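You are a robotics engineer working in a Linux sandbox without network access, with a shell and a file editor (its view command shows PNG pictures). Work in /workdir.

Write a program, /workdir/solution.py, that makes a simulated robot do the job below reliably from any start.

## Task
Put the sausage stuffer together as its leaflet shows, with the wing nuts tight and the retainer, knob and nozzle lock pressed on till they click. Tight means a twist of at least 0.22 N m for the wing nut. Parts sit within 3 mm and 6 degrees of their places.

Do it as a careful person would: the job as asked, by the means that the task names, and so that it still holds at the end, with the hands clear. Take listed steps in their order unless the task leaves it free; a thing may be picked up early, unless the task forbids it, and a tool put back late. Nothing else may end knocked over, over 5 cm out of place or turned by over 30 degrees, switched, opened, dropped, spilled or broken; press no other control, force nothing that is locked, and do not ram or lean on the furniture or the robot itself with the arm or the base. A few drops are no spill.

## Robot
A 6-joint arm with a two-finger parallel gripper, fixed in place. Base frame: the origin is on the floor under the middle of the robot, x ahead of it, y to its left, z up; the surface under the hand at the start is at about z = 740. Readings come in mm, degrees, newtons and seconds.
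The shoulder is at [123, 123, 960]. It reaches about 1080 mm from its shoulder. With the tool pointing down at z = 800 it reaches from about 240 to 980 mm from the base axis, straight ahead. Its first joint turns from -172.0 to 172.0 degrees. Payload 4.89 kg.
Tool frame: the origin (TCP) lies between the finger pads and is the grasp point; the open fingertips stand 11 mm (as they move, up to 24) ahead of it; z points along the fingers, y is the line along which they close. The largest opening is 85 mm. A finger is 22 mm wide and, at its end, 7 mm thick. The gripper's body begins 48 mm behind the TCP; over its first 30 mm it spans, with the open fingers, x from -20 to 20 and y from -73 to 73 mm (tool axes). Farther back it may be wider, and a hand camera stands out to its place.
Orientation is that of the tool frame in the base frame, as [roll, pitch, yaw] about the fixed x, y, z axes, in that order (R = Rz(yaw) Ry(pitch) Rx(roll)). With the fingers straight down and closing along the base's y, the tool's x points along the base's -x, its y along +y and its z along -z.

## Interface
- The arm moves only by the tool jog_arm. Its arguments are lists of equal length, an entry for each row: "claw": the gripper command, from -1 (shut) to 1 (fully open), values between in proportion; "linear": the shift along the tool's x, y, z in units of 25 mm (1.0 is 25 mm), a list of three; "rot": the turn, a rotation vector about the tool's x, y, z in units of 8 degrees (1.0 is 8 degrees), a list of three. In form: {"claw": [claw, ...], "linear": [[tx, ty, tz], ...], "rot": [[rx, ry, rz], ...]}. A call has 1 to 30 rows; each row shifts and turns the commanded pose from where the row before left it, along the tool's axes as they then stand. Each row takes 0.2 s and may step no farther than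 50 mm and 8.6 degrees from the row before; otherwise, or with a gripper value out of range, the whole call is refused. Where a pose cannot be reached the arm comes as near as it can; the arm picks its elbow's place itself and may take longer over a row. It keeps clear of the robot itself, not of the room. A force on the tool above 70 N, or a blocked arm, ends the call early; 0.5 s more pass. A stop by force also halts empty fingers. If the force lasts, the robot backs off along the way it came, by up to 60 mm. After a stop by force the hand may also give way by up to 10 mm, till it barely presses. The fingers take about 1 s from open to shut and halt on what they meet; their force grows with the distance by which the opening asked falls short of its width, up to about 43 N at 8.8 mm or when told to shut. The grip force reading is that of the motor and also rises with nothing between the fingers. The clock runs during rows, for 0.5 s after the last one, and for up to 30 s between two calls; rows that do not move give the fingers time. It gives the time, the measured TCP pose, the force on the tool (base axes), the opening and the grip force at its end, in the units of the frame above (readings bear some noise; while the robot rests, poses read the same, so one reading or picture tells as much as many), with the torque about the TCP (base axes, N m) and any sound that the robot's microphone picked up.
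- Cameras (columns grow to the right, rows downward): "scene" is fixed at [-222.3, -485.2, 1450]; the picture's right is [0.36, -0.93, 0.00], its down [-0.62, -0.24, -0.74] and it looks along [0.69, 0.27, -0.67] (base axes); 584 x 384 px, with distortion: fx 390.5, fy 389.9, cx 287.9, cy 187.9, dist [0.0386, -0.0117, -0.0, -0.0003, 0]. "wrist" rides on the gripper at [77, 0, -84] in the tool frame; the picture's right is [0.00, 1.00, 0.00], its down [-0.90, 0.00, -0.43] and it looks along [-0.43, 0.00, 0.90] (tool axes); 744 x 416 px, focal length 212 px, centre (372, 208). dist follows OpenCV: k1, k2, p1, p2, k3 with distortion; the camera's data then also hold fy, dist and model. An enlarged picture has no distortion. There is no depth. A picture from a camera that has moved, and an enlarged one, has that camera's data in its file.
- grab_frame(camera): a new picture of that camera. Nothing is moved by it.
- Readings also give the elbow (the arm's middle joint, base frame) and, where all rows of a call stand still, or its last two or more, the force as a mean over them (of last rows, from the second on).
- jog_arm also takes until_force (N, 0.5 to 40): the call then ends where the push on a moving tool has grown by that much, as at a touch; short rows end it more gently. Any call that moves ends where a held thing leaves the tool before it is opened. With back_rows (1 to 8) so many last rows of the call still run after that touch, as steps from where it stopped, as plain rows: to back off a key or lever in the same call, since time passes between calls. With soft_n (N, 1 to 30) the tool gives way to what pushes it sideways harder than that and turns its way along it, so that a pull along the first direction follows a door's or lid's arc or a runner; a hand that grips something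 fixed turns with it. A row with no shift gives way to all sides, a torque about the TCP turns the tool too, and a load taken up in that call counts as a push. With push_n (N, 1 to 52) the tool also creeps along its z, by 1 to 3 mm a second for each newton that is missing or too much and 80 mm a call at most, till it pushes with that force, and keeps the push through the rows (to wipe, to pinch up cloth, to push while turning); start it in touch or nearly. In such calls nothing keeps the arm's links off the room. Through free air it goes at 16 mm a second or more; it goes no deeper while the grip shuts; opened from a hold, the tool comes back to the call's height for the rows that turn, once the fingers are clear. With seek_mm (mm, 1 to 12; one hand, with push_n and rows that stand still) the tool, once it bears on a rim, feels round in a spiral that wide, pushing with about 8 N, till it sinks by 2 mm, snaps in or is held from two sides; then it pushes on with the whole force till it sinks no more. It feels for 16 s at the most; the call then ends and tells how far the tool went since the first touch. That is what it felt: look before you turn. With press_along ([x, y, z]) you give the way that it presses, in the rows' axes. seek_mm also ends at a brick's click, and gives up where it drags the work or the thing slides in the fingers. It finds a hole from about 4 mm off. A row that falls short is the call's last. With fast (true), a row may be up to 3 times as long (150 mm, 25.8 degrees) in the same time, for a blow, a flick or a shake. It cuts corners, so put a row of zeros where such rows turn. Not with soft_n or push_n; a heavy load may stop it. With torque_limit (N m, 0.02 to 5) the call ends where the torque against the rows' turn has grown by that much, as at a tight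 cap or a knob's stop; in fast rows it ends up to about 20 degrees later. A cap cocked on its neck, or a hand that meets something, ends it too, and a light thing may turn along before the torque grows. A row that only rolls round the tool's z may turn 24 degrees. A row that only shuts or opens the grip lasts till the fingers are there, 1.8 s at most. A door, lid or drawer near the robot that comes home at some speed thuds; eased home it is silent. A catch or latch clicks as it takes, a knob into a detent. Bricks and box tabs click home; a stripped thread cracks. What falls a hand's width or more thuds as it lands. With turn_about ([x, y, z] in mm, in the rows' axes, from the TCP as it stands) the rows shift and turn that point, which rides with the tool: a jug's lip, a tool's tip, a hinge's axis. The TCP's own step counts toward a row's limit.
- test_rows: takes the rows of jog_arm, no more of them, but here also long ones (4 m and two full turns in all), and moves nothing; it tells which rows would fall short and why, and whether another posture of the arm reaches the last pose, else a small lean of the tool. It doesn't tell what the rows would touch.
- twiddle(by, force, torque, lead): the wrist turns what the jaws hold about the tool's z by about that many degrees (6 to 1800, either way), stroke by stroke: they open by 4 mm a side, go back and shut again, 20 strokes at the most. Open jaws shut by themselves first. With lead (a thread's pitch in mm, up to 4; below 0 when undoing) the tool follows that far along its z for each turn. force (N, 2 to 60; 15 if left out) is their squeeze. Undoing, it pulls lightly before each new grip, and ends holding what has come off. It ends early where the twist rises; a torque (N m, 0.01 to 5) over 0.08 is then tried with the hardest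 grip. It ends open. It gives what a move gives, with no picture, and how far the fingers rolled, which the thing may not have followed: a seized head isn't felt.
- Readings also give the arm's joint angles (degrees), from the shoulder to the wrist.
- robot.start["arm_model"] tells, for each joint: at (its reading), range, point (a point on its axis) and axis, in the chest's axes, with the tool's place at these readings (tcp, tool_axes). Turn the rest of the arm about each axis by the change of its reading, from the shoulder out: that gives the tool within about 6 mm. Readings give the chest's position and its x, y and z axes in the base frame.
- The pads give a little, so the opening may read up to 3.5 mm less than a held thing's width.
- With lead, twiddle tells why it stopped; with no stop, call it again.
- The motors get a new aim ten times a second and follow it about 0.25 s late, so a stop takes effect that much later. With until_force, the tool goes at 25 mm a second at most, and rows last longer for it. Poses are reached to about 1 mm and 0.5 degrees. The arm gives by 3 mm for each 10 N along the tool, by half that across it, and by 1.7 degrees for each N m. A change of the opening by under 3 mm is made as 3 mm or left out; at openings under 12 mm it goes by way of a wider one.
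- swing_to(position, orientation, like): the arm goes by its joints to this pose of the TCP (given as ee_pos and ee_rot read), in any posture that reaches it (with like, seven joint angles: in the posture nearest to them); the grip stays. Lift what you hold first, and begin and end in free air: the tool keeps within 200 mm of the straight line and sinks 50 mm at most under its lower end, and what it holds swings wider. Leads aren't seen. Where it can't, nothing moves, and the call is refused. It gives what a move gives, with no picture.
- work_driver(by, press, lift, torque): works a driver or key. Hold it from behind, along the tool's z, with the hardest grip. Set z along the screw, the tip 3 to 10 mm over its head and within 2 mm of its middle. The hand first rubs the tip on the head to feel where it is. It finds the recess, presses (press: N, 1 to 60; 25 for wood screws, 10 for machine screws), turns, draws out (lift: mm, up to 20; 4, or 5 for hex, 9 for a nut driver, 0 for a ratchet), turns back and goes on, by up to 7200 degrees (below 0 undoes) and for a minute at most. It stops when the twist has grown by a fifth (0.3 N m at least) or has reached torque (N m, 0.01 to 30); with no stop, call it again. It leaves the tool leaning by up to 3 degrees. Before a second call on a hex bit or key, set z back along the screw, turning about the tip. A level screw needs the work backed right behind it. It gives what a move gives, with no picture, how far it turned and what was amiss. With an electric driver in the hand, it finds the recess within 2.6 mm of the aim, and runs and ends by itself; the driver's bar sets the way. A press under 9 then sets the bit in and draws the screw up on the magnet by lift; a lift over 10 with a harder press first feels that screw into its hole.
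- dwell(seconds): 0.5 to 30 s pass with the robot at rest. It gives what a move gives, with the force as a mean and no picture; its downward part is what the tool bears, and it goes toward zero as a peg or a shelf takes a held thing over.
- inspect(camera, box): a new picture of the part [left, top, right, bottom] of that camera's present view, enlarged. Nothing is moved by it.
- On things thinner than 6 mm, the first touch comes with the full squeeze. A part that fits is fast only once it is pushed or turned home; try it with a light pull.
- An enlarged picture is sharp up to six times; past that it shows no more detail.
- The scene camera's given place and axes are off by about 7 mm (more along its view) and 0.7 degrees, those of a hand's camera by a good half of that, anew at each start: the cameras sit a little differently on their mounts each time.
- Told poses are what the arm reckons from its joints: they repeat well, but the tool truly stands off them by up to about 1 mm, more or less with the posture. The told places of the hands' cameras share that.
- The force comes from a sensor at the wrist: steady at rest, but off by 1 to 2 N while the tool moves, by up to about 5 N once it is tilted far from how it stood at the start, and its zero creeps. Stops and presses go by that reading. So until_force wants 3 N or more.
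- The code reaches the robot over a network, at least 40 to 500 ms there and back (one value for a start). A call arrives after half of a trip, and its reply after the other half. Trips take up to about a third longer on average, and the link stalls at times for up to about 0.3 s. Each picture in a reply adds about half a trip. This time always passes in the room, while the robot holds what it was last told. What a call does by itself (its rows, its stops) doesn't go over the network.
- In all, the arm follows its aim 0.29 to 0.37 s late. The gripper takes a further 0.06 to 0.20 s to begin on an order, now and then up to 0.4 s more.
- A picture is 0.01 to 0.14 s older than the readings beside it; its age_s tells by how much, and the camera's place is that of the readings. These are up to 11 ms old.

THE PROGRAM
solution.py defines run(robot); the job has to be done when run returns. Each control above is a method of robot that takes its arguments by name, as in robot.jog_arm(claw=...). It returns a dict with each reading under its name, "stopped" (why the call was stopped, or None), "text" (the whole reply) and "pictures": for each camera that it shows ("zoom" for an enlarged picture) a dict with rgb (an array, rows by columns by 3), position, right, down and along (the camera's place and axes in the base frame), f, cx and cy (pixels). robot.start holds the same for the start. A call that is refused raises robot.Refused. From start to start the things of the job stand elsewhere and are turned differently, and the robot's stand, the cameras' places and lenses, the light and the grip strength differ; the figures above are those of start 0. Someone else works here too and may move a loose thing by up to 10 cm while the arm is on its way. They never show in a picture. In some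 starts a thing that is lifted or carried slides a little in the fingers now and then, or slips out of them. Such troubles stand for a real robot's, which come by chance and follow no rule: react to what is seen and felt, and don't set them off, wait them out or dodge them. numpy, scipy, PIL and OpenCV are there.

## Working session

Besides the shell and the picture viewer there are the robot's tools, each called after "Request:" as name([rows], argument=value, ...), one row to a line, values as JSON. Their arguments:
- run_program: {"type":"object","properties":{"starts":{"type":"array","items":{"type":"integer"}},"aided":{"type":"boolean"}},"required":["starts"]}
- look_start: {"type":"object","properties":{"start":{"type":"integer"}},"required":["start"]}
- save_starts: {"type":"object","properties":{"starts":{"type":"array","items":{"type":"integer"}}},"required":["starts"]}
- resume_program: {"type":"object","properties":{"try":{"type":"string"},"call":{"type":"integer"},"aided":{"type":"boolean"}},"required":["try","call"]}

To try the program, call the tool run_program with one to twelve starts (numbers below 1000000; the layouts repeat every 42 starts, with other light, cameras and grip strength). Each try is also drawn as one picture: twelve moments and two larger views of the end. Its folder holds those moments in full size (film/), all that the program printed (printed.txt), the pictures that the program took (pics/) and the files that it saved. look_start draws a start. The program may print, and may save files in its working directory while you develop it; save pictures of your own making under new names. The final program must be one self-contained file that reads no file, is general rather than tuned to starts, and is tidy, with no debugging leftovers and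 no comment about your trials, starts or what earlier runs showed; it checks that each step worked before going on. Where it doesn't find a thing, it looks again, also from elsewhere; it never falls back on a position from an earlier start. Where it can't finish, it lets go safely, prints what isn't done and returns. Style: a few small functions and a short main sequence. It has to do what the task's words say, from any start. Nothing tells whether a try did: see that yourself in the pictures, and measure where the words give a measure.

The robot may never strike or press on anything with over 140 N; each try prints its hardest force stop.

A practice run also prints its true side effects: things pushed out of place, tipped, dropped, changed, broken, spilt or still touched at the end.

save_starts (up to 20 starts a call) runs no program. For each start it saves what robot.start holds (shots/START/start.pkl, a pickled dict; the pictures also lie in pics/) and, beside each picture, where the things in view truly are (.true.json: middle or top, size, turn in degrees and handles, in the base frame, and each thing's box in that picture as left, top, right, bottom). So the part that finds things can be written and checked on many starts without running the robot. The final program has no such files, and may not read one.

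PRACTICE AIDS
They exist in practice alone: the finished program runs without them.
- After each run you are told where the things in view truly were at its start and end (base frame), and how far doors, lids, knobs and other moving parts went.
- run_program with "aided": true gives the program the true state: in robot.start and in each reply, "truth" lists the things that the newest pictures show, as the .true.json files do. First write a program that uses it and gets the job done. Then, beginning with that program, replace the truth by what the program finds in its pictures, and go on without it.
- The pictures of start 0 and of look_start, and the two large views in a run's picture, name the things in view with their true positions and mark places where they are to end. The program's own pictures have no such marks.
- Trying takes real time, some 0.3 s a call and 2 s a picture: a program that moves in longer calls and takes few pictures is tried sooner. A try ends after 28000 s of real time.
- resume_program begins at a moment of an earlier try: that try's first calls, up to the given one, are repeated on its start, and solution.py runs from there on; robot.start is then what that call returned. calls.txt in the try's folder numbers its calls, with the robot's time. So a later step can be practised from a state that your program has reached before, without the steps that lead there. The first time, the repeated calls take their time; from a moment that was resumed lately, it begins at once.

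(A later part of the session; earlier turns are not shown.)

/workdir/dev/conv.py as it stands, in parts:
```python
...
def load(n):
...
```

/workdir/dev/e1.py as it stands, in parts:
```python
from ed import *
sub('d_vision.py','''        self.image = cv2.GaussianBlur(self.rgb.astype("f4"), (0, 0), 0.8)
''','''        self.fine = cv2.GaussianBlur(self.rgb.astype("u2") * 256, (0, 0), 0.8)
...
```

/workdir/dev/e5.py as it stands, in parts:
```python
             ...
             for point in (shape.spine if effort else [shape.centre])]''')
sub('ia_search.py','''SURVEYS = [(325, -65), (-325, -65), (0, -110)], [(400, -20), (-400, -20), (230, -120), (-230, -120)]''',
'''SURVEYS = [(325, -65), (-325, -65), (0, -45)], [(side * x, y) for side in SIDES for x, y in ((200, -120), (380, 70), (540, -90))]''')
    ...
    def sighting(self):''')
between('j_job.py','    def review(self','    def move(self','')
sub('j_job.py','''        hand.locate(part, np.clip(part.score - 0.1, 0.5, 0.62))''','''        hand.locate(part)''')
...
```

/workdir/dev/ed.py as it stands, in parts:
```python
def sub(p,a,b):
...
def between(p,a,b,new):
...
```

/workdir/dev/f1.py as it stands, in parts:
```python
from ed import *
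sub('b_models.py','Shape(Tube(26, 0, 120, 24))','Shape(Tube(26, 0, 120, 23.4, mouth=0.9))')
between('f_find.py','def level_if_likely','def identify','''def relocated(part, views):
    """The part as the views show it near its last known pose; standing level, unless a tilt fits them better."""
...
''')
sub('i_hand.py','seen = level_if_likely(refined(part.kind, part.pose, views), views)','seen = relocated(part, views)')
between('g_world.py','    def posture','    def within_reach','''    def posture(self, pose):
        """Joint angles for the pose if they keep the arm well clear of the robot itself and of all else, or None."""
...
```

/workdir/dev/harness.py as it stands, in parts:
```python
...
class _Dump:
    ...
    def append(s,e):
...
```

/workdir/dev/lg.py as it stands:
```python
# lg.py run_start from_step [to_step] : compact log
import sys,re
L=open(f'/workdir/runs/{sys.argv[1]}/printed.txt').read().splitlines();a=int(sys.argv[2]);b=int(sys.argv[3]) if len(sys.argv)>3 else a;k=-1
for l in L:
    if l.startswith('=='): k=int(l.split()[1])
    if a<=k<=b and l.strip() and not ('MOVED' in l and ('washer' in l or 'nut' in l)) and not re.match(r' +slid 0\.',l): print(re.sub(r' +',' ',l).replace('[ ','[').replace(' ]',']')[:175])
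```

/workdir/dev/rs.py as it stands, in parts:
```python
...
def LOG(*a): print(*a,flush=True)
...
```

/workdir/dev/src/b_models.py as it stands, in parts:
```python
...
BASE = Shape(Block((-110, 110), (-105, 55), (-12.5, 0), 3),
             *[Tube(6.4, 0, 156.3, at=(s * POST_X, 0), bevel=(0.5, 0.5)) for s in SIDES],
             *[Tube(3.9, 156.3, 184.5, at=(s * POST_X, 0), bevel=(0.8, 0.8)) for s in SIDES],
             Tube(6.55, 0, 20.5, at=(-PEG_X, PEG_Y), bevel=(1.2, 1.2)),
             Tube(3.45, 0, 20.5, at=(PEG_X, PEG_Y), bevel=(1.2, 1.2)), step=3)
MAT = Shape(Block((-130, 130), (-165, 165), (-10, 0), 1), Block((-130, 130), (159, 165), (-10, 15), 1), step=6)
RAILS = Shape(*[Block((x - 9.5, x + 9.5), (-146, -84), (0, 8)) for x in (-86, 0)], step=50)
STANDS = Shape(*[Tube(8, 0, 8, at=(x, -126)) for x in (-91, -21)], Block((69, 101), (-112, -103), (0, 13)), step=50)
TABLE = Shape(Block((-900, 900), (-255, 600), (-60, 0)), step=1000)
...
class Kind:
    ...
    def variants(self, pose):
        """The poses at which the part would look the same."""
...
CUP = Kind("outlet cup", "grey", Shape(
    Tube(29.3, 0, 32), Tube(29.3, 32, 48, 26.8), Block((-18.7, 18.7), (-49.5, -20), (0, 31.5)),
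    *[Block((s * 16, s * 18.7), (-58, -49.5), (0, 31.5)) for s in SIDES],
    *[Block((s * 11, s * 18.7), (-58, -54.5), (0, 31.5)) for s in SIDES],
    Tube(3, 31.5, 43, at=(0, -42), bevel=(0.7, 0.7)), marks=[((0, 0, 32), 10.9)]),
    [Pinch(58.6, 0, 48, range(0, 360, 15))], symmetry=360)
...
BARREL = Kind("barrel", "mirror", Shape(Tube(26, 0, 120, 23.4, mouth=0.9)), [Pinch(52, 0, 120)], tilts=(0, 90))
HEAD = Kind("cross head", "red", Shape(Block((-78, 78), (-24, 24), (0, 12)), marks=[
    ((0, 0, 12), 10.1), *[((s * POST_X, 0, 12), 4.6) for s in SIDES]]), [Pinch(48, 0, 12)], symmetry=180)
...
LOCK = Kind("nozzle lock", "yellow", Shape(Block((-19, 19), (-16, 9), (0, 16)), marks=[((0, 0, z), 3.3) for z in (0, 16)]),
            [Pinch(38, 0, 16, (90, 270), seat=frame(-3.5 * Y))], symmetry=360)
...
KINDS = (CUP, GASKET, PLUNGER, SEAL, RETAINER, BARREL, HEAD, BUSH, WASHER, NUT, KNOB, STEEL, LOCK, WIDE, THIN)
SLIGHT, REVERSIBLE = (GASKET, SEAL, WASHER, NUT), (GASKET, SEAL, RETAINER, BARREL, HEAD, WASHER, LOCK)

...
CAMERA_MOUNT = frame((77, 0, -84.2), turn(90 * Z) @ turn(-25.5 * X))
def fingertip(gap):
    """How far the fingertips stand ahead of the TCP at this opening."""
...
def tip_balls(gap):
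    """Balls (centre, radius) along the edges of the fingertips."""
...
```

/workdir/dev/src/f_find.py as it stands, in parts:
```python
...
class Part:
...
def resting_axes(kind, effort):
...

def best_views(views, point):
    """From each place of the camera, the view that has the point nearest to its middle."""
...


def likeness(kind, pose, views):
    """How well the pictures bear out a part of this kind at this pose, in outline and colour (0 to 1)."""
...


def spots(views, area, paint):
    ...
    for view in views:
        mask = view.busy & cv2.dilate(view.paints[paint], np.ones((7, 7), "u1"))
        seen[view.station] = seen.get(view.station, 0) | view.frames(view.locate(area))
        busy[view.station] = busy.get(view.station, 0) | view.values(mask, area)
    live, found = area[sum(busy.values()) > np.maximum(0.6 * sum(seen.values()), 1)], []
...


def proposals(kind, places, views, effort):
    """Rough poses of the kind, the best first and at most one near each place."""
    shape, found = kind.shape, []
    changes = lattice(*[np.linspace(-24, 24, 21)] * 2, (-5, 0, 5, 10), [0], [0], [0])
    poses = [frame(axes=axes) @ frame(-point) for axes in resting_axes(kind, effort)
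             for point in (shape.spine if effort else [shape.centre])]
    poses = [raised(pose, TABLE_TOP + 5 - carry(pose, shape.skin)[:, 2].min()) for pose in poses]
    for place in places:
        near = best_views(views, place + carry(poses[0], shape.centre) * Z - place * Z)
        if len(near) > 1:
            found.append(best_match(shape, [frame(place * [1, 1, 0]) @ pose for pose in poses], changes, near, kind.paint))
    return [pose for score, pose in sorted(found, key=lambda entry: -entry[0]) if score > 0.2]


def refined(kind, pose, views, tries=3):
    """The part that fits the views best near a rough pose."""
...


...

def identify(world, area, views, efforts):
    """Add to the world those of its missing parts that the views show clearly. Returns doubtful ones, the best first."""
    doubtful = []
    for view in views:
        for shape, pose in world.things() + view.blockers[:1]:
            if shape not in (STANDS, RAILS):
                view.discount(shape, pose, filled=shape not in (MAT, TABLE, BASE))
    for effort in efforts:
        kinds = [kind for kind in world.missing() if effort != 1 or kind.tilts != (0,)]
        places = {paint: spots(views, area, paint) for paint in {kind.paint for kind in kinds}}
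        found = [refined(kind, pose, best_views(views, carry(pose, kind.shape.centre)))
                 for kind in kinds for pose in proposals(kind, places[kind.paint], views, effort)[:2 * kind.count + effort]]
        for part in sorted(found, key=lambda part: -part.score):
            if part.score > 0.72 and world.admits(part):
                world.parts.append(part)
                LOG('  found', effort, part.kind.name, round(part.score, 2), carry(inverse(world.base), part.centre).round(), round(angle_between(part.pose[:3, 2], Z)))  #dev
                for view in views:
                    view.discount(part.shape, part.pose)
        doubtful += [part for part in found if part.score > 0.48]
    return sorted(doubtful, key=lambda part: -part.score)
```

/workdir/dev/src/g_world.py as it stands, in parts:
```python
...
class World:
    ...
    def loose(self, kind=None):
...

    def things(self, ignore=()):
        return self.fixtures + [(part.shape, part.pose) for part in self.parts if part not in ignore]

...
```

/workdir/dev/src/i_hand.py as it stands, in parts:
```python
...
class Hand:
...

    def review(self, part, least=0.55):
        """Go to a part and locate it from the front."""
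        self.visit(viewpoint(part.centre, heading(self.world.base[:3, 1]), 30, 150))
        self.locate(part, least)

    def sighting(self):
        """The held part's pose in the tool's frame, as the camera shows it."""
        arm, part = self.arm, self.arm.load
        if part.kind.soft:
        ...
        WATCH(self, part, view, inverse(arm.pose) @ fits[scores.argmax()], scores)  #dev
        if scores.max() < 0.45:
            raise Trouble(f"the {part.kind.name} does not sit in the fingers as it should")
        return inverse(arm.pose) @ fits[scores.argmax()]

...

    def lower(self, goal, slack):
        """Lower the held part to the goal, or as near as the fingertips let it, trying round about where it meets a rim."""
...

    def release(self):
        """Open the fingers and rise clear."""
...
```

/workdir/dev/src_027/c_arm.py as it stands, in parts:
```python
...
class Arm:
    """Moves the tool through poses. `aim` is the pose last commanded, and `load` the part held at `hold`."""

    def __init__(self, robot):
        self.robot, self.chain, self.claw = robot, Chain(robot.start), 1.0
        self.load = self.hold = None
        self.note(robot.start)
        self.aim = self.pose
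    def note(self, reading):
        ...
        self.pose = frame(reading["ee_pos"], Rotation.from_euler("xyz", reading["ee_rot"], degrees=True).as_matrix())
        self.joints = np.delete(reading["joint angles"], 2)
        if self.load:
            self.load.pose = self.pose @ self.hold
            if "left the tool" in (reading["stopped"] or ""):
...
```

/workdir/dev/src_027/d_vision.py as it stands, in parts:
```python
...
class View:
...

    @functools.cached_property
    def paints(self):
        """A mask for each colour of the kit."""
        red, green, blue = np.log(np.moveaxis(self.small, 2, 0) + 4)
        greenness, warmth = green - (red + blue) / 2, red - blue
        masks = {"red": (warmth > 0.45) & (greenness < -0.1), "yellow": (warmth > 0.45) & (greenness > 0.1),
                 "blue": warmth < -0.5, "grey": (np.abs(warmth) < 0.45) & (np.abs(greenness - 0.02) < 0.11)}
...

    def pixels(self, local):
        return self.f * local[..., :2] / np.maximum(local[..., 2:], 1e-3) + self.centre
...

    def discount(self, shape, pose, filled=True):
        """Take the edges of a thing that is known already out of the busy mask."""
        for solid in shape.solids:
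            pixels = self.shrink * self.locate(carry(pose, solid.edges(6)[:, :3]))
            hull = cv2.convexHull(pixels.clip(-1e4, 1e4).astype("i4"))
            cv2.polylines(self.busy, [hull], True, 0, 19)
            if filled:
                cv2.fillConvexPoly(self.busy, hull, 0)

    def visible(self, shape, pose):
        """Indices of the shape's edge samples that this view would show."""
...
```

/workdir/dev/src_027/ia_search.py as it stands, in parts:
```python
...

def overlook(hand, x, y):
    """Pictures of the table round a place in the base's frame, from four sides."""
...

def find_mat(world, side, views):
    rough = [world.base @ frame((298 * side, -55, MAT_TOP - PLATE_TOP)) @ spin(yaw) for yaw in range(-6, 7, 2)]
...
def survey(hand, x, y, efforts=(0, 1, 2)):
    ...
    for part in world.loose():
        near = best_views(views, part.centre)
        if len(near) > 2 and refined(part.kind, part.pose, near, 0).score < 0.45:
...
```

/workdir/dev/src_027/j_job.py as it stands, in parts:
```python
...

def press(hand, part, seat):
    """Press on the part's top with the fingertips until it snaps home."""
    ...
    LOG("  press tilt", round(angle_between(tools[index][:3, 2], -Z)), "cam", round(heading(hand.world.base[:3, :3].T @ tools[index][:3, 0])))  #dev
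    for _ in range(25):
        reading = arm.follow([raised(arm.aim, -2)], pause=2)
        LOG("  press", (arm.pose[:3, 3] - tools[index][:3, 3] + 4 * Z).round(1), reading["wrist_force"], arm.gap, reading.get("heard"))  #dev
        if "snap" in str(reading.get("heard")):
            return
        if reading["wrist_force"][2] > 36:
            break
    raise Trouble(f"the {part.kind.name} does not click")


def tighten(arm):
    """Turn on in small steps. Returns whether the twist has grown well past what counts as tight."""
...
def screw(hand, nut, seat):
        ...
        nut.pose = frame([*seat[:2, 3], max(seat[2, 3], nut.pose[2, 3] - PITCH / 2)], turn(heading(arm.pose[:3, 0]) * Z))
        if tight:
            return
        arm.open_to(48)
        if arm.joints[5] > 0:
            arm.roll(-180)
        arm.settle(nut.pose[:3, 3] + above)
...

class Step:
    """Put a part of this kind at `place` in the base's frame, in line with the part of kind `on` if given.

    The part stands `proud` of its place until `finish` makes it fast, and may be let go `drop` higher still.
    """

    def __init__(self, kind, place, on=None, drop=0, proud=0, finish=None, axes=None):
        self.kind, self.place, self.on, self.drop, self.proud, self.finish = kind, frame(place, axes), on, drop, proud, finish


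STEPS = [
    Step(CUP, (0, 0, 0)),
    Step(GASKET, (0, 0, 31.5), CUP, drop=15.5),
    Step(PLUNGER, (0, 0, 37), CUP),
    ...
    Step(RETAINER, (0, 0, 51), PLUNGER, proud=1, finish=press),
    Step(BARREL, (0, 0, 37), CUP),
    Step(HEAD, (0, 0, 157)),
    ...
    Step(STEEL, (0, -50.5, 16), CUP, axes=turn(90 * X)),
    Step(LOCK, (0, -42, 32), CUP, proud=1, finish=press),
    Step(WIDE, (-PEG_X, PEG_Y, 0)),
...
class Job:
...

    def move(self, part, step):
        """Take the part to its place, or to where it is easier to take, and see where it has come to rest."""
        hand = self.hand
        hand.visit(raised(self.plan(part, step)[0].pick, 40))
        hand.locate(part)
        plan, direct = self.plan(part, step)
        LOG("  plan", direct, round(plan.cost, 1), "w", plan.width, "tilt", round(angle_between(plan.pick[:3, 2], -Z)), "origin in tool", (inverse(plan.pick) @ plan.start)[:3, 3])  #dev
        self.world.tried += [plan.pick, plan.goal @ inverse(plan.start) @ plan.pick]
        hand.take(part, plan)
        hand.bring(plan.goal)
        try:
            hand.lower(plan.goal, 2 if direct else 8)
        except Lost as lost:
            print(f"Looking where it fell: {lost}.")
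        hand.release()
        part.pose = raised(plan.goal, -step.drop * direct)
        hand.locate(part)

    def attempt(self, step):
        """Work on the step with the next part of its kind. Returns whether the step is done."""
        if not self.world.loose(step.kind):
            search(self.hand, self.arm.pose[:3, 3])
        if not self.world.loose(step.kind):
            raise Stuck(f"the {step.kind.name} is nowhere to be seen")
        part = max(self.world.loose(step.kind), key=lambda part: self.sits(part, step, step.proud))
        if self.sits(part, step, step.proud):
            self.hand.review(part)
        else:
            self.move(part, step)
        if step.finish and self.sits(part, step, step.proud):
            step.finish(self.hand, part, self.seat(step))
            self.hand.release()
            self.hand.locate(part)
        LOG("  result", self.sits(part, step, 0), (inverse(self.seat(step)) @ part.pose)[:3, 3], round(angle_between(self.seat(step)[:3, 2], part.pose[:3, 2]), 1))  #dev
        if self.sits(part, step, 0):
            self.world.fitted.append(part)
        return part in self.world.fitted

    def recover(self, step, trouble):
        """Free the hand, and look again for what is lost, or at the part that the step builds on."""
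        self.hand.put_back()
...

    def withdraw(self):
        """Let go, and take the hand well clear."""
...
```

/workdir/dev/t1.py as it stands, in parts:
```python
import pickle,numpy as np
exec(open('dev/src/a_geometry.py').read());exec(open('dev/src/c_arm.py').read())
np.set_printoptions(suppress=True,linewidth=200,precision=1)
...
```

```bash
cd /workdir/dev; grep -h "press \[" ../runs/027_start*/printed.txt | grep -v None | sed 's/.*\] //' | cut -d' ' -f2- | sort | uniq -c; grep -h "lower\|stroke" ../runs/02[567]_start*/printed.txt | grep -o "[a-z][a-z ,]*$" | sort | uniq -c | sort -rn | head; cat > f2.py <<'E'
from ed import *
# arm: clicks
sub('c_arm.py','''    """Moves the tool through poses. `aim` is the pose last commanded, and `load` the part held at `hold`."""
''','''    """Moves the tool through poses.

    `aim` is the pose last commanded, `load` the part held at `hold`, and `clicked` whether something has snapped home.
    """
''')
sub('c_arm.py','''        self.load = self.hold = None
''','''        self.load, self.hold, self.clicked = None, None, False
''')
sub('c_arm.py','''        self.joints = np.delete(reading["joint angles"], 2)
''','''        self.joints = np.delete(reading["joint angles"], 2)
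        self.clicked |= "snap" in str(reading.get("heard"))
''')
# vision: open mask
sub('d_vision.py','''    def pixels(self, local):''','''    @functools.cached_property
    def unexplained(self):
        """A mask of the pixels that no known thing accounts for."""
        return np.ones_like(self.busy)

    def pixels(self, local):''')
between('d_vision.py','    def discount','    def visible','''    def discount(self, shape, pose, filled=True):
        """Account for a known thing, or just for its outline."""
        for solid in shape.solids:
            pixels = self.shrink * self.locate(carry(pose, solid.edges(6)[:, :3]))
            hull = cv2.convexHull(pixels.clip(-1e4, 1e4).astype("i4"))
            cv2.polylines(self.unexplained, [hull], True, 0, 19)
            if filled:
                cv2.fillConvexPoly(self.unexplained, hull, 0)

''')
between('f_find.py','def best_views','def likeness','''def best_views(views, shape, pose):
    """From each place of the camera, the view that holds the most of the shape, and holds it nearest to its middle."""
    chosen, core = {}, carry(pose, shape.core[:20])
    shares = {view: view.frames(view.locate(core), 10).mean() for view in views}
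    for view in sorted(views, key=lambda view: (-shares[view], np.abs(view.locate(core) / view.size - 0.5).max())):
        if shares[view] > 0.3:
            chosen.setdefault(view.station, view)
    return list(chosen.values())


''')
sub('f_find.py','''        mask = view.busy & cv2.dilate(view.paints[paint], np.ones((7, 7), "u1"))
        seen[view.station] = seen.get(view.station, 0) | view.frames(view.locate(area))
''','''        mask = view.busy & view.unexplained & cv2.dilate(view.paints[paint], np.ones((7, 7), "u1"))
        seen[view.station] = seen.get(view.station, 0) | view.values(view.unexplained, area)
''')
between('f_find.py','def proposals','def refined','''def proposals(kind, places, views, effort):
    """Rough poses of the kind, the best first and at most one resting near each place."""
    shape, found = kind.shape, []
    changes = lattice(*[np.linspace(-24, 24, 21)] * 2, (-12, -7, -2, 3), [0], [0], [0])
    poses = [frame(axes=axes) @ frame(-point) for axes in resting_axes(kind, effort)
             for point in (shape.spine if effort else [shape.centre])]
    poses = [raised(pose, -carry(pose, shape.skin)[:, 2].min()) for pose in poses]
    for place in places:
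        near = best_views(views, shape, frame(place) @ poses[0])
        if len(near) > 1:
            found.append(best_match(shape, [frame(place) @ pose for pose in poses], changes, near, kind.paint))
    return [pose for score, pose in sorted(found, key=lambda entry: -entry[0]) if score > 0.2]


''')
between('f_find.py','def identify',None,'''def identify(world, area, views, efforts):
    """Add to the world those of its missing parts that the views show clearly. Returns doubtful ones, the best first."""
    doubtful = []
    for view in views:
        for shape, pose in world.things() + view.blockers[:1]:
            if shape not in (STANDS, RAILS):
                view.discount(shape, pose, filled=shape not in (MAT, TABLE, BASE))
        view.blockers += [(part.shape, part.pose) for part in world.loose()]
    for effort in efforts:
        kinds = [kind for kind in world.missing() if effort != 1 or kind.tilts != (0,)]
        places = {paint: spots(views, area, paint) + world.ledges() for paint in {kind.paint for kind in kinds}}
        found = [refined(kind, pose, best_views(views, kind.shape, pose))
                 for kind in kinds for pose in proposals(kind, places[kind.paint], views, effort)[:2 * kind.count + effort]]
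        for part in sorted(found, key=lambda part: -part.score):
            if part.score > 0.72 and world.admits(part):
                world.parts.append(part)
                LOG('  found', effort, part.kind.name, round(part.score, 2), carry(inverse(world.base), part.centre).round(), round(angle_between(part.pose[:3, 2], Z)))  #dev
                for view in views:
                    view.discount(part.shape, part.pose)
                    view.blockers.append((part.shape, part.pose))
        doubtful += [part for part in found if part.score > 0.48]
    return sorted(doubtful, key=lambda part: -part.score)
''')
sub('g_world.py','''    def things(self, ignore=()):''','''    def ledges(self):
        """Places on the fitted parts where a dropped one could come to rest."""
        return [carry(part.pose, place) for part in self.fitted for place in LEDGES.get(part.kind, ())]

    def things(self, ignore=()):''')
sub('b_models.py','''SLIGHT, REVERSIBLE''','''LEDGES = {CUP: [(0, 0, 38), (0, 0, 52)], HEAD: [(x, 0, 19) for x in (-48, 0, 48)]}
SLIGHT, REVERSIBLE''')
between('ia_search.py','def overlook','def find_mat','''def lookout(pilot, target, offset):
    """A tool pose that aims the camera at the target from `offset` away, or from nearer the robot if that is out of reach."""
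    back, inward = pilot.world.base[:3, 1], unit((pilot.chain.root - target) * [1, 1, 0])
    for eye in target + offset + np.outer(range(0, 400, 20), inward):
        axes = tool_axes(heading(back), heading([offset[2], (target - eye) @ back]) - 10)
        pose = frame(eye - axes @ CAMERA_MOUNT[:3, 3], axes)
        if pilot.posture(pose) is not None:
            break
    return pose


def overlook(hand, x, y):
    """Pictures of the table round a place in the base's frame, from four sides."""
    base, views = hand.world.base, []
    stuffer = [(BASE, base)] + [(part.shape, part.pose) for part in hand.world.fitted]
    hand.pilot.climb(hand.arm.aim)
    hand.arm.open_to(85)
    for aside, back in ((-130, -150), (-130, 90), (130, 90), (130, -150)):
        pose = lookout(hand.pilot, carry(base, (x, y, 0)), base[:3, :3] @ (aside * np.copysign(1, x), back, 350))
        if hand.pilot.travel(hand.pilot.above(pose)):
            targets = [*carry(base, lattice((x - 95, x + 95), (y - 115, y, y + 115), [10]))]
            targets += [carry(base, 170 * Z)] * (x == 0)
            views += [hand.eye.shoot(target, 90, stuffer) for target in targets]
    return views


''')
sub('ia_search.py','near = best_views(views, part.centre)','near = best_views(views, part.shape, part.pose)')
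# hand
between('i_hand.py','    def review','    def sighting','''    def review(self, part, least=0.55):
        """Go to a part and locate it, from the front if the arm gets there."""
        poses = [viewpoint(part.centre, heading(self.world.base[:3, 1]) + yaw, pitch, 150)
                 for pitch in (30, 55, 10) for yaw in (0, 45, -45)]
        self.visit(max(poses, key=lambda pose: self.pilot.posture(self.pilot.above(pose)) is not None))
        self.locate(part, least)

''')
sub('i_hand.py','''        if scores.max() < 0.45:
''','''        if scores.max() < 0.55 and arm.reading["finger_force"] < 1:
            raise Lost(arm.unload(), "slipped out of the fingers")
        if scores.max() < 0.55:
''')
between('i_hand.py','    def lower','    def release','''    def feel(self, place):
        """Let the wrist feel round with the held part until that sinks. Returns how far it stays above the place."""
        arm = self.arm
        arm.follow([], pause=3, push_n=8, seek_mm=3, press_along=(-arm.pose[2, :3]).tolist())
        LOG("  feel", round(arm.load.pose[2, 3] - place[2], 1), arm.reading["stopped"])  #dev
        return arm.load.pose[2, 3] - place[2]

    def lower(self, goal, slack, snug):
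        """Lower the held part to the goal, or as near as the fingertips let it, trying round about where it meets a rim."""
        arm = self.arm
        for count, peck in enumerate(PECKS):
            lift = max(0, self.world.landing(goal @ inverse(arm.hold), tip_balls(arm.gap), [arm.load], 8))
            place = goal[:3, 3] + lift * Z + peck
            if self.descend(place) < slack or snug and self.feel(place) < slack:
                return
            arm.shift(3 * Z)
            if (snug or count % 6 == 0) and self.watch():
                self.bring(goal)
        raise Trouble(f"the {arm.load.kind.name} does not go in")

''')
# job
between('j_job.py','    for _ in range(25):','def tighten','''    for _ in range(25):
        reading = arm.follow([raised(arm.aim, -2)], pause=2)
        LOG("  press", (arm.pose[:3, 3] - tools[index][:3, 3] + 4 * Z).round(1), reading["wrist_force"], arm.gap, reading.get("heard"))  #dev
        if arm.clicked or reading["wrist_force"][2] > 36:
            break
    hand.release()
    if not arm.clicked:
        raise Trouble(f"the {part.kind.name} does not click")


''')
sub('j_job.py','''        if tight:
            return
        arm.open_to(48)
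''','''        if tight:
            hand.release()
            return hand.locate(nut)
        arm.open_to(48)
''')
between('j_job.py','class Step:','STEPS = [','''class Step:
    """Put a part of this kind at `place` in the base's frame, in line with the part of kind `on` if given.

    The part stands `proud` of its place until `finish` makes it fast, and may be let go `drop` higher still.
    It counts as being in once it is within `slack` of that height.
    """

    def __init__(self, kind, place, on=None, drop=0, proud=0, slack=2, finish=None, axes=None):
        self.kind, self.place, self.on, self.finish = kind, frame(place, axes), on, finish
        self.drop, self.proud, self.slack = drop, proud, slack


''')
sub('j_job.py','Step(CUP, (0, 0, 0)),','Step(CUP, (0, 0, 0), slack=4),')
sub('j_job.py','Step(BARREL, (0, 0, 37), CUP),','Step(BARREL, (0, 0, 37), CUP, slack=3),')
sub('j_job.py','Step(LOCK, (0, -42, 32), CUP, proud=1, finish=press),','Step(LOCK, (0, -42, 32), CUP, proud=1, slack=3, finish=press),')
between('j_job.py','    def move','    def withdraw','''    def move(self, part, step):
        """Take the part to its place, or to where it is easier to take, and see where it has come to rest."""
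        hand, tried = self.hand, self.world.tried
        tried.append(self.plan(part, step)[0].pick)
        hand.visit(raised(tried[-1], 40))
        hand.locate(part)
        tried.pop()
        plan, direct = self.plan(part, step)
        LOG("  plan", direct, round(plan.cost, 1), "w", plan.width, "tilt", round(angle_between(plan.pick[:3, 2], -Z)), "origin in tool", (inverse(plan.pick) @ plan.start)[:3, 3])  #dev
        tried += [plan.pick, plan.goal @ inverse(plan.start) @ plan.pick]
        hand.take(part, plan)
        hand.bring(plan.goal)
        try:
            hand.lower(plan.goal, step.slack if direct else 8, snug=direct and step.kind is LOCK)
        except Lost as lost:
            print(f"Looking where it fell: {lost}.")
        hand.release()
        part.pose = raised(plan.goal, -step.drop * direct)
        hand.locate(part, 0.4)
        if part.score < 0.55:
            hand.review(part)

    def find(self, step, near):
        """Look for the missing parts: in the step's place if one was lost close to it, and then all over the table."""
        seat = raised(self.seat(step), step.proud)
        if step.kind in self.world.missing() and norm((near - seat[:3, 3])[:2]) < 60:
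            verify(self.hand, Part(step.kind, seat))
        search(self.hand, near)

    def attempt(self, step):
        """Work on the step with the next part of its kind. Returns whether the step is done."""
        seat = self.seat(step)
        if not self.world.loose(step.kind):
            self.find(step, seat[:3, 3])
        if not self.world.loose(step.kind):
            raise Stuck(f"the {step.kind.name} is nowhere to be seen")
        close = [part for part in self.world.loose(step.kind) if norm(part.centre - carry(seat, part.shape.centre)) < 20]
        part = (close or self.world.loose(step.kind))[0]
        if close:
            self.hand.review(part)
        if not self.sits(part, step, step.proud):
            self.move(part, step)
        if step.finish and self.sits(part, step, step.proud) and not self.arm.clicked:
            step.finish(self.hand, part, seat)
        if step.finish is press and self.arm.clicked:
            part.pose = min(step.kind.variants(seat), key=lambda pose: norm(twist(inverse(pose) @ part.pose)))
        LOG("  result", self.sits(part, step, 0), (inverse(self.seat(step)) @ part.pose)[:3, 3], round(angle_between(self.seat(step)[:3, 2], part.pose[:3, 2]), 1))  #dev
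        if self.sits(part, step, 0):
            self.world.fitted.append(part)
        return part in self.world.fitted

    def recover(self, step, trouble):
        """Free the hand, and look again for what is lost, or at the part that the step builds on."""
        self.hand.put_back()
        if not isinstance(trouble, Lost):
            if self.anchor(step):
                self.hand.review(self.anchor(step))
        elif trouble.part in self.world.loose():
            self.world.parts.remove(trouble.part)
            self.find(step, trouble.part.centre)

    def install(self, step):
        """Fit the step's part, trying again after any trouble."""
        self.world.tried, self.arm.clicked, trouble = [], False, None
        for _ in range(16):
            try:
                if trouble:
                    self.recover(step, trouble)
                trouble = None
                if self.attempt(step):
                    return
            except self.troubles as fresh:
                print(f"Trying again: {fresh}.")
                trouble = fresh
        raise Stuck(f"the {step.kind.name} could not be fitted")

''')
E
python3 f2.py; python3 build.py; python3 names.py; cat rs.py t26.py t31.py
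```

```text
     19 snap
   1413 one
     10 rue
      2 the commanded pose is now the measured one
      1 alse thud
no such attribute: set()
# replay of surveys from saved pictures
exec(open('/workdir/dev/load.py').read())
import os,resource
KIND={k.name:k for k in KINDS}
def LOG(*a): print(*a,flush=True)
def pics(run):
    L=sorted(glob.glob(f'/workdir/runs/{run}/pics/*_zoom.json'),key=lambda p:int(os.path.basename(p).split('_')[0]))
    return [(p[:-5]+'.png',json.load(open(p))) for p in L]
def mkview(png,j,mount,blockers=None,distance=400):
    pic=dict(j,rgb=np.array(Image.open(png).convert('RGB')))
    axes=Rotation.from_matrix(np.array([j['right'],j['down'],j['along']]).T).as_matrix()
    tool=frame(j['position'],axes)@inverse(CAMERA_MOUNT)
    return View(pic,tool,mount,[(finger_shape(85),tool)]+(blockers or []),distance)
def groups(run):
    G=[]
    for png,j in pics(run):
        if not G or norm(np.subtract(G[-1][0][1]['position'],j['position']))>1.5: G.append([])
        G[-1].append((png,j))
    return G
def surveys(run):
    S=[];cur=[]
    for g in groups(run):
        if len(g)==6:
            cur.append(g)
            if len(cur)==4: S.append(sum(cur,[]));cur=[]
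    return S
def rss(): return resource.getrusage(resource.RUSAGE_SELF).ru_maxrss//1024
exec(open('/workdir/dev/rs.py').read())
run=sys.argv[1];C=pickle.load(open(f'/workdir/runs/{run}/state0.pkl','rb'));mount=np.array(C['mount']);base=np.array(C['base'])
w=World();w.stand_base(base)
S=surveys(run)
for s,(x,y) in zip(S[0:3:2],[(-325,-65),(325,-65)]):
    V=[mkview(p,j,mount) for p,j in s]
    t=time.time()
    if abs(x)>300: find_mat(w,np.sign(x),V)
    for part in identify(w,carry(w.base, lattice(np.arange(x - 230, x + 231, 4), np.arange(-248, y + 171, 4), [-3])),V,(0,1)):
        if w.admits(part): print('   doubt',part.kind.name, round(part.score, 2), carry(inverse(w.base), part.centre).round(), round(angle_between(part.pose[:3, 2], Z)))
    print('t',time.time()-t,rss());del V
exec(open('/workdir/dev/rs.py').read())
run=sys.argv[1];C=pickle.load(open(f'/workdir/runs/{run}/state2.pkl','rb'));mount=np.array(C['mount']);base=np.array(C['base'])
w=World();w.stand_base(base);w.fixtures+=[(MAT,np.array(C['mats'][0])),(MAT,np.array(C['mats'][1]))]
w.parts=[Part(KIND[n],np.array(P)) for n,P in C['parts'] if n!='plunger']
w.parts.append(Part(WASHER,base@frame((270,-175,3))))
S=surveys(run);x,y=0,-45
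V=[mkview(p,j,mount,[(BASE,base)]+[(p.shape,p.pose) for p in w.parts if p.kind is CUP]) for p,j in S[7]]
t=time.time()
area=carry(w.base, lattice(np.arange(x - 230, x + 231, 4), np.arange(-248, y + 171, 4), [-3]))
for part in identify(w,area,V,eval(sys.argv[2])):
    if w.admits(part): print('   doubt',part.kind.name, round(part.score, 2), carry(inverse(w.base), part.centre).round(), round(angle_between(part.pose[:3, 2], Z)))
print('t',time.time()-t,rss());print(carry(inverse(base),spots(V,area,'grey'))[:,:2].round().tolist())
```

```bash
cd /workdir/dev; cat > f3.py <<'E'
from ed import *
sub('f_find.py','spots(views, area, paint) + world.ledges() for','spots(views, area, paint) + world.ledges() * (effort == 2) for')
between('j_job.py','def press','def tighten','''def push(hand, part, seat):
    """Push on the part's top with the fingertips, until it clicks or will bear no more."""
    arm, gap = hand.arm, 20
    top = carry(part.pose, part.shape.centre * [1, 1, 2])
    tools = np.array([frame(top + 4 * Z, tool_axes(toward, tilt)) @ frame((-10 * np.sign(tilt), 0, -fingertip(gap)))
                      for toward in range(0, 360, 15) for tilt in range(-54, 55, 6)])
    index = easiest(hand.pilot, part, tools, gap, hand.world.headway(seat, part.shape.dots, part) + 20)[1]
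    if index is None:
        raise Trouble(f"there is no way to press the {part.kind.name}")
    hand.world.tried.append(tools[index])
    hand.hover(tools[index])
    hand.reach(tools[index], gap)
    LOG("  press tilt", round(angle_between(tools[index][:3, 2], -Z)), "cam", round(heading(hand.world.base[:3, :3].T @ tools[index][:3, 0])))  #dev
    for _ in range(25):
        reading = arm.follow([raised(arm.aim, -2)], pause=2)
        LOG("  press", (arm.pose[:3, 3] - tools[index][:3, 3] + 4 * Z).round(1), reading["wrist_force"], arm.gap, reading.get("heard"))  #dev
        if arm.clicked or reading["wrist_force"][2] > 36:
            break
    hand.release()


def press(hand, part, seat):
    """Make the part snap home, unless it has done so already."""
    if not hand.arm.clicked:
        push(hand, part, seat)
    if not hand.arm.clicked:
        raise Trouble(f"the {part.kind.name} does not click")
    part.pose = seat


''')
sub('j_job.py','''        if step.finish and self.sits(part, step, step.proud) and not self.arm.clicked:
            step.finish(self.hand, part, seat)
        if step.finish is press and self.arm.clicked:
            part.pose = min(step.kind.variants(seat), key=lambda pose: norm(twist(inverse(pose) @ part.pose)))
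''','''        if step.finish and self.sits(part, step, step.proud):
            step.finish(self.hand, part, seat)
''')
E
python3 f3.py; sed -i 's/if len(g)==6:/if len(g) in (6,7):/' rs.py; export OMP_NUM_THREADS=1; (for r in 027_start11 027_start9 027_start17; do echo $r; python3 t26.py $r; done > o1.txt 2>&1 & for r in 027_start4 027_start13 027_start3; do echo $r; python3 t26.py $r; done > o2.txt 2>&1; wait); cat o1.txt o2.txt | awk '/found/{printf "%s %s %s|", $2,$3$4,$5; next} {print}' | cut -c1-400
```

```text
027_start11
0 crosshead 0.92|0 retainerdisc 0.81|0 plunger0.79 [-215.|0 pistonseal 0.79|0 barrel0.79 [-306.|0 outletcup 0.77|0 gasket0.77 [-375.|t 20.467234134674072 238
0 widenozzle 0.9|0 nozzlelock 0.89|0 thinnozzle 0.87|1 steelnozzle 0.8|1 palmknob 0.73|   doubt wing nut 0.68 [315.  -9.   5.] 3
   doubt wing nut 0.68 [315.  -9.   5.] 4
t 15.140804052352905 238
027_start9
0 crosshead 0.92|0 gasket0.79 [-398.|0 pistonseal 0.79|0 barrel0.78 [-314.|0 retainerdisc 0.74|0 outletcup 0.72|1 plunger0.79 [-236.|t 38.970640659332275 240
027_start17
0 crosshead 0.94|0 retainerdisc 0.83|0 pistonseal 0.83|0 outletcup 0.82|0 plunger0.82 [-253.|0 barrel0.81 [-353.|0 gasket0.8 [-385.|t 19.888360261917114 236
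027_start4
0 crosshead 0.93|0 barrel0.85 [-389.|0 pistonseal 0.85|0 plunger0.81 [-214.|0 outletcup 0.81|0 retainerdisc 0.79|0 gasket0.78 [-374.|t 16.280688047409058 239
t 1.1452088356018066 239
027_start13
0 crosshead 0.98|0 plunger0.81 [-235.|0 barrel0.81 [-360.|0 pistonseal 0.8|0 retainerdisc 0.78|0 outletcup 0.77|0 gasket0.77 [-379.|t 19.27590036392212 265
0 palmknob 0.93|0 nozzlelock 0.88|0 guidebush 0.87|0 washer0.87 [|0 washer0.83 [|1 widenozzle 0.86|1 steelnozzle 0.77|1 thinnozzle 0.73|   doubt wing nut 0.66 [ 181. -134.    3.] 89
t 24.792181253433228 265
027_start3
0 crosshead 0.92|0 retainerdisc 0.88|0 pistonseal 0.86|0 plunger0.83 [-228.|0 barrel0.82 [-373.|0 outletcup 0.81|0 gasket0.77 [-376.|t 17.122652769088745 240
0 nozzlelock 0.95|0 palmknob 0.93|0 washer0.92 [|0 thinnozzle 0.88|0 guidebush 0.86|0 wingnut 0.83|0 washer0.83 [|1 widenozzle 0.87|t 19.226276874542236 240
```

```bash
cd /workdir/dev; sed -i 's/S\[0:3:2\]/S[0:2]/' t26.py; export OMP_NUM_THREADS=1; (for r in 027_start11 027_start9 027_start17 027_start2; do echo $r; python3 t26.py $r; done > o1.txt 2>&1 & for r in 027_start4 027_start13 027_start3 027_start8; do echo $r; python3 t26.py $r; done > o2.txt 2>&1; wait); cat o1.txt o2.txt | awk '/found/{printf "%s %s %s|", $2,substr($3$4,1,9),$5; next} {print}' | grep -v "^0 crosshead" | cut -c1-300; for s in 11 9 17 2 4 13 3 8; do echo "- $s: $(python3 lg.py 027_start$s -1 | grep -c found) found; $(python3 lg.py 027_start$s -1 | grep 'doubt\|survey\|missing' | cut -c1-50 | tr '\n' '|')"; done
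```

```text
027_start11
0 widenozzl 0.9|0 nozzleloc 0.89|0 thinnozzl 0.86|0 guidebush 0.85|0 washer0.8 [|0 washer0.8 [|1 steelnozz 0.8|1 wingnut 0.77|1 palmknob 0.74|t 19.70214343070984 236
027_start9
0 palmknob 0.91|0 nozzleloc 0.91|0 thinnozzl 0.88|0 widenozzl 0.87|0 washer0.8 [|0 washer0.8 [|1 guidebush 0.75|1 wingnut 0.73|   doubt steel nozzle 0.71 [ 412. -113.    2.] 89
   doubt steel nozzle 0.71 [ 412. -113.    2.] 90
   doubt wing nut 0.64 [ 170. -115.    1.] 90
t 14.206825971603394 239
027_start17
0 nozzleloc 0.9|0 washer0.8 [|0 guidebush 0.87|0 thinnozzl 0.85|0 washer0.8 [|0 widenozzl 0.85|1 palmknob 0.8|1 steelnozz 0.79|   doubt wing nut 0.58 [328. -84.   3.] 88
   doubt wing nut 0.58 [253. -97.   2.] 91
t 18.071122646331787 237
027_start2
0 palmknob 0.92|0 nozzleloc 0.91|0 widenozzl 0.89|0 thinnozzl 0.86|0 washer0.8 [|0 washer0.8 [|1 guidebush 0.75|   doubt steel nozzle 0.7 [ 364. -113.    6.] 94
   doubt steel nozzle 0.7 [ 364. -113.    6.] 94
   doubt wing nut 0.63 [ 238. -133.    2.] 90
   doubt wing nut 0.62 [382.  89.   3.] 90
t 14.43138861656189 236
027_start4
0 palmknob 0.93|0 washer0.9 [|0 nozzleloc 0.91|0 thinnozzl 0.87|0 guidebush 0.86|0 washer0.8 [|1 widenozzl 0.86|1 steelnozz 0.84|1 wingnut 0.82|   doubt wing nut 0.71 [222. -20.   3.] 92
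t 21.245623350143433 238
027_start13
0 palmknob 0.93|0 nozzleloc 0.88|0 guidebush 0.88|0 washer0.8 [|0 washer0.8 [|1 widenozzl 0.87|1 steelnozz 0.78|1 thinnozzl 0.76|   doubt wing nut 0.64 [ 181. -135.    3.] 92
t 25.126787662506104 265
027_start3
0 nozzleloc 0.95|0 washer0.9 [|0 palmknob 0.92|0 thinnozzl 0.89|0 guidebush 0.87|0 wingnut 0.84|0 washer0.8 [|1 widenozzl 0.87|   doubt wing nut 0.58 [152. -88.  -2.] 41
t 18.16606330871582 240
027_start8
0 palmknob 0.95|0 nozzleloc 0.93|0 washer0.9 [|0 thinnozzl 0.91|0 widenozzl 0.88|0 guidebush 0.85|0 washer0.8 [|1 steelnozz 0.85|1 wingnut 0.76|   doubt wing nut 0.62 [318. -53.   3.] 89
t 13.637271165847778 243
- 11: 16 found;  doubt wing nut 0.6 [324. -45. 3.] 93|missing []|
- 9: 12 found;  doubt outlet cup 0.71 [-429. 53. 19.] 0| doubt plunger 0.7 [-236. 54. 84.] 0| doubt wing nut 0.72 [288. 30. 3.] 91| doubt steel nozzle 0.7 [412. -112. 3.] 90| doubt wing nut 0.64 [171. -115. 2.] 90|missing []|
- 17: 15 found;  doubt wing nut 0.59 [327. -84. 3.] 90| doubt wing nut 0.59 [252. -97. 3.] 89|missing []|
- 2: 14 found;  doubt steel nozzle 0.67 [363. -114. 6.] 95| doubt wing nut 0.63 [237. -133. 2.] 90| doubt wing nut 0.55 [381. 89. 3.] 90|missing []|
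- 4: 17 found; missing []|
- 13: 15 found;  doubt wing nut 0.67 [396. 54. 3.] 90| doubt wing nut 0.65 [182. -134. 3.] 89| survey 325 -65 ['steel nozzle'] 164.5|missing []|
- 3: 17 found;  survey 325 -65 ['wing nut', 'steel nozzle'] 101.4|missing []|
- 8: 16 found;  doubt wing nut 0.65 [319. -53. 4.] 90|missing []|
```

```bash
cd /workdir/dev; python3 build.py x_steps.py; python3 names.py; cp -r src src_030
```

```text
no such attribute: set()
```

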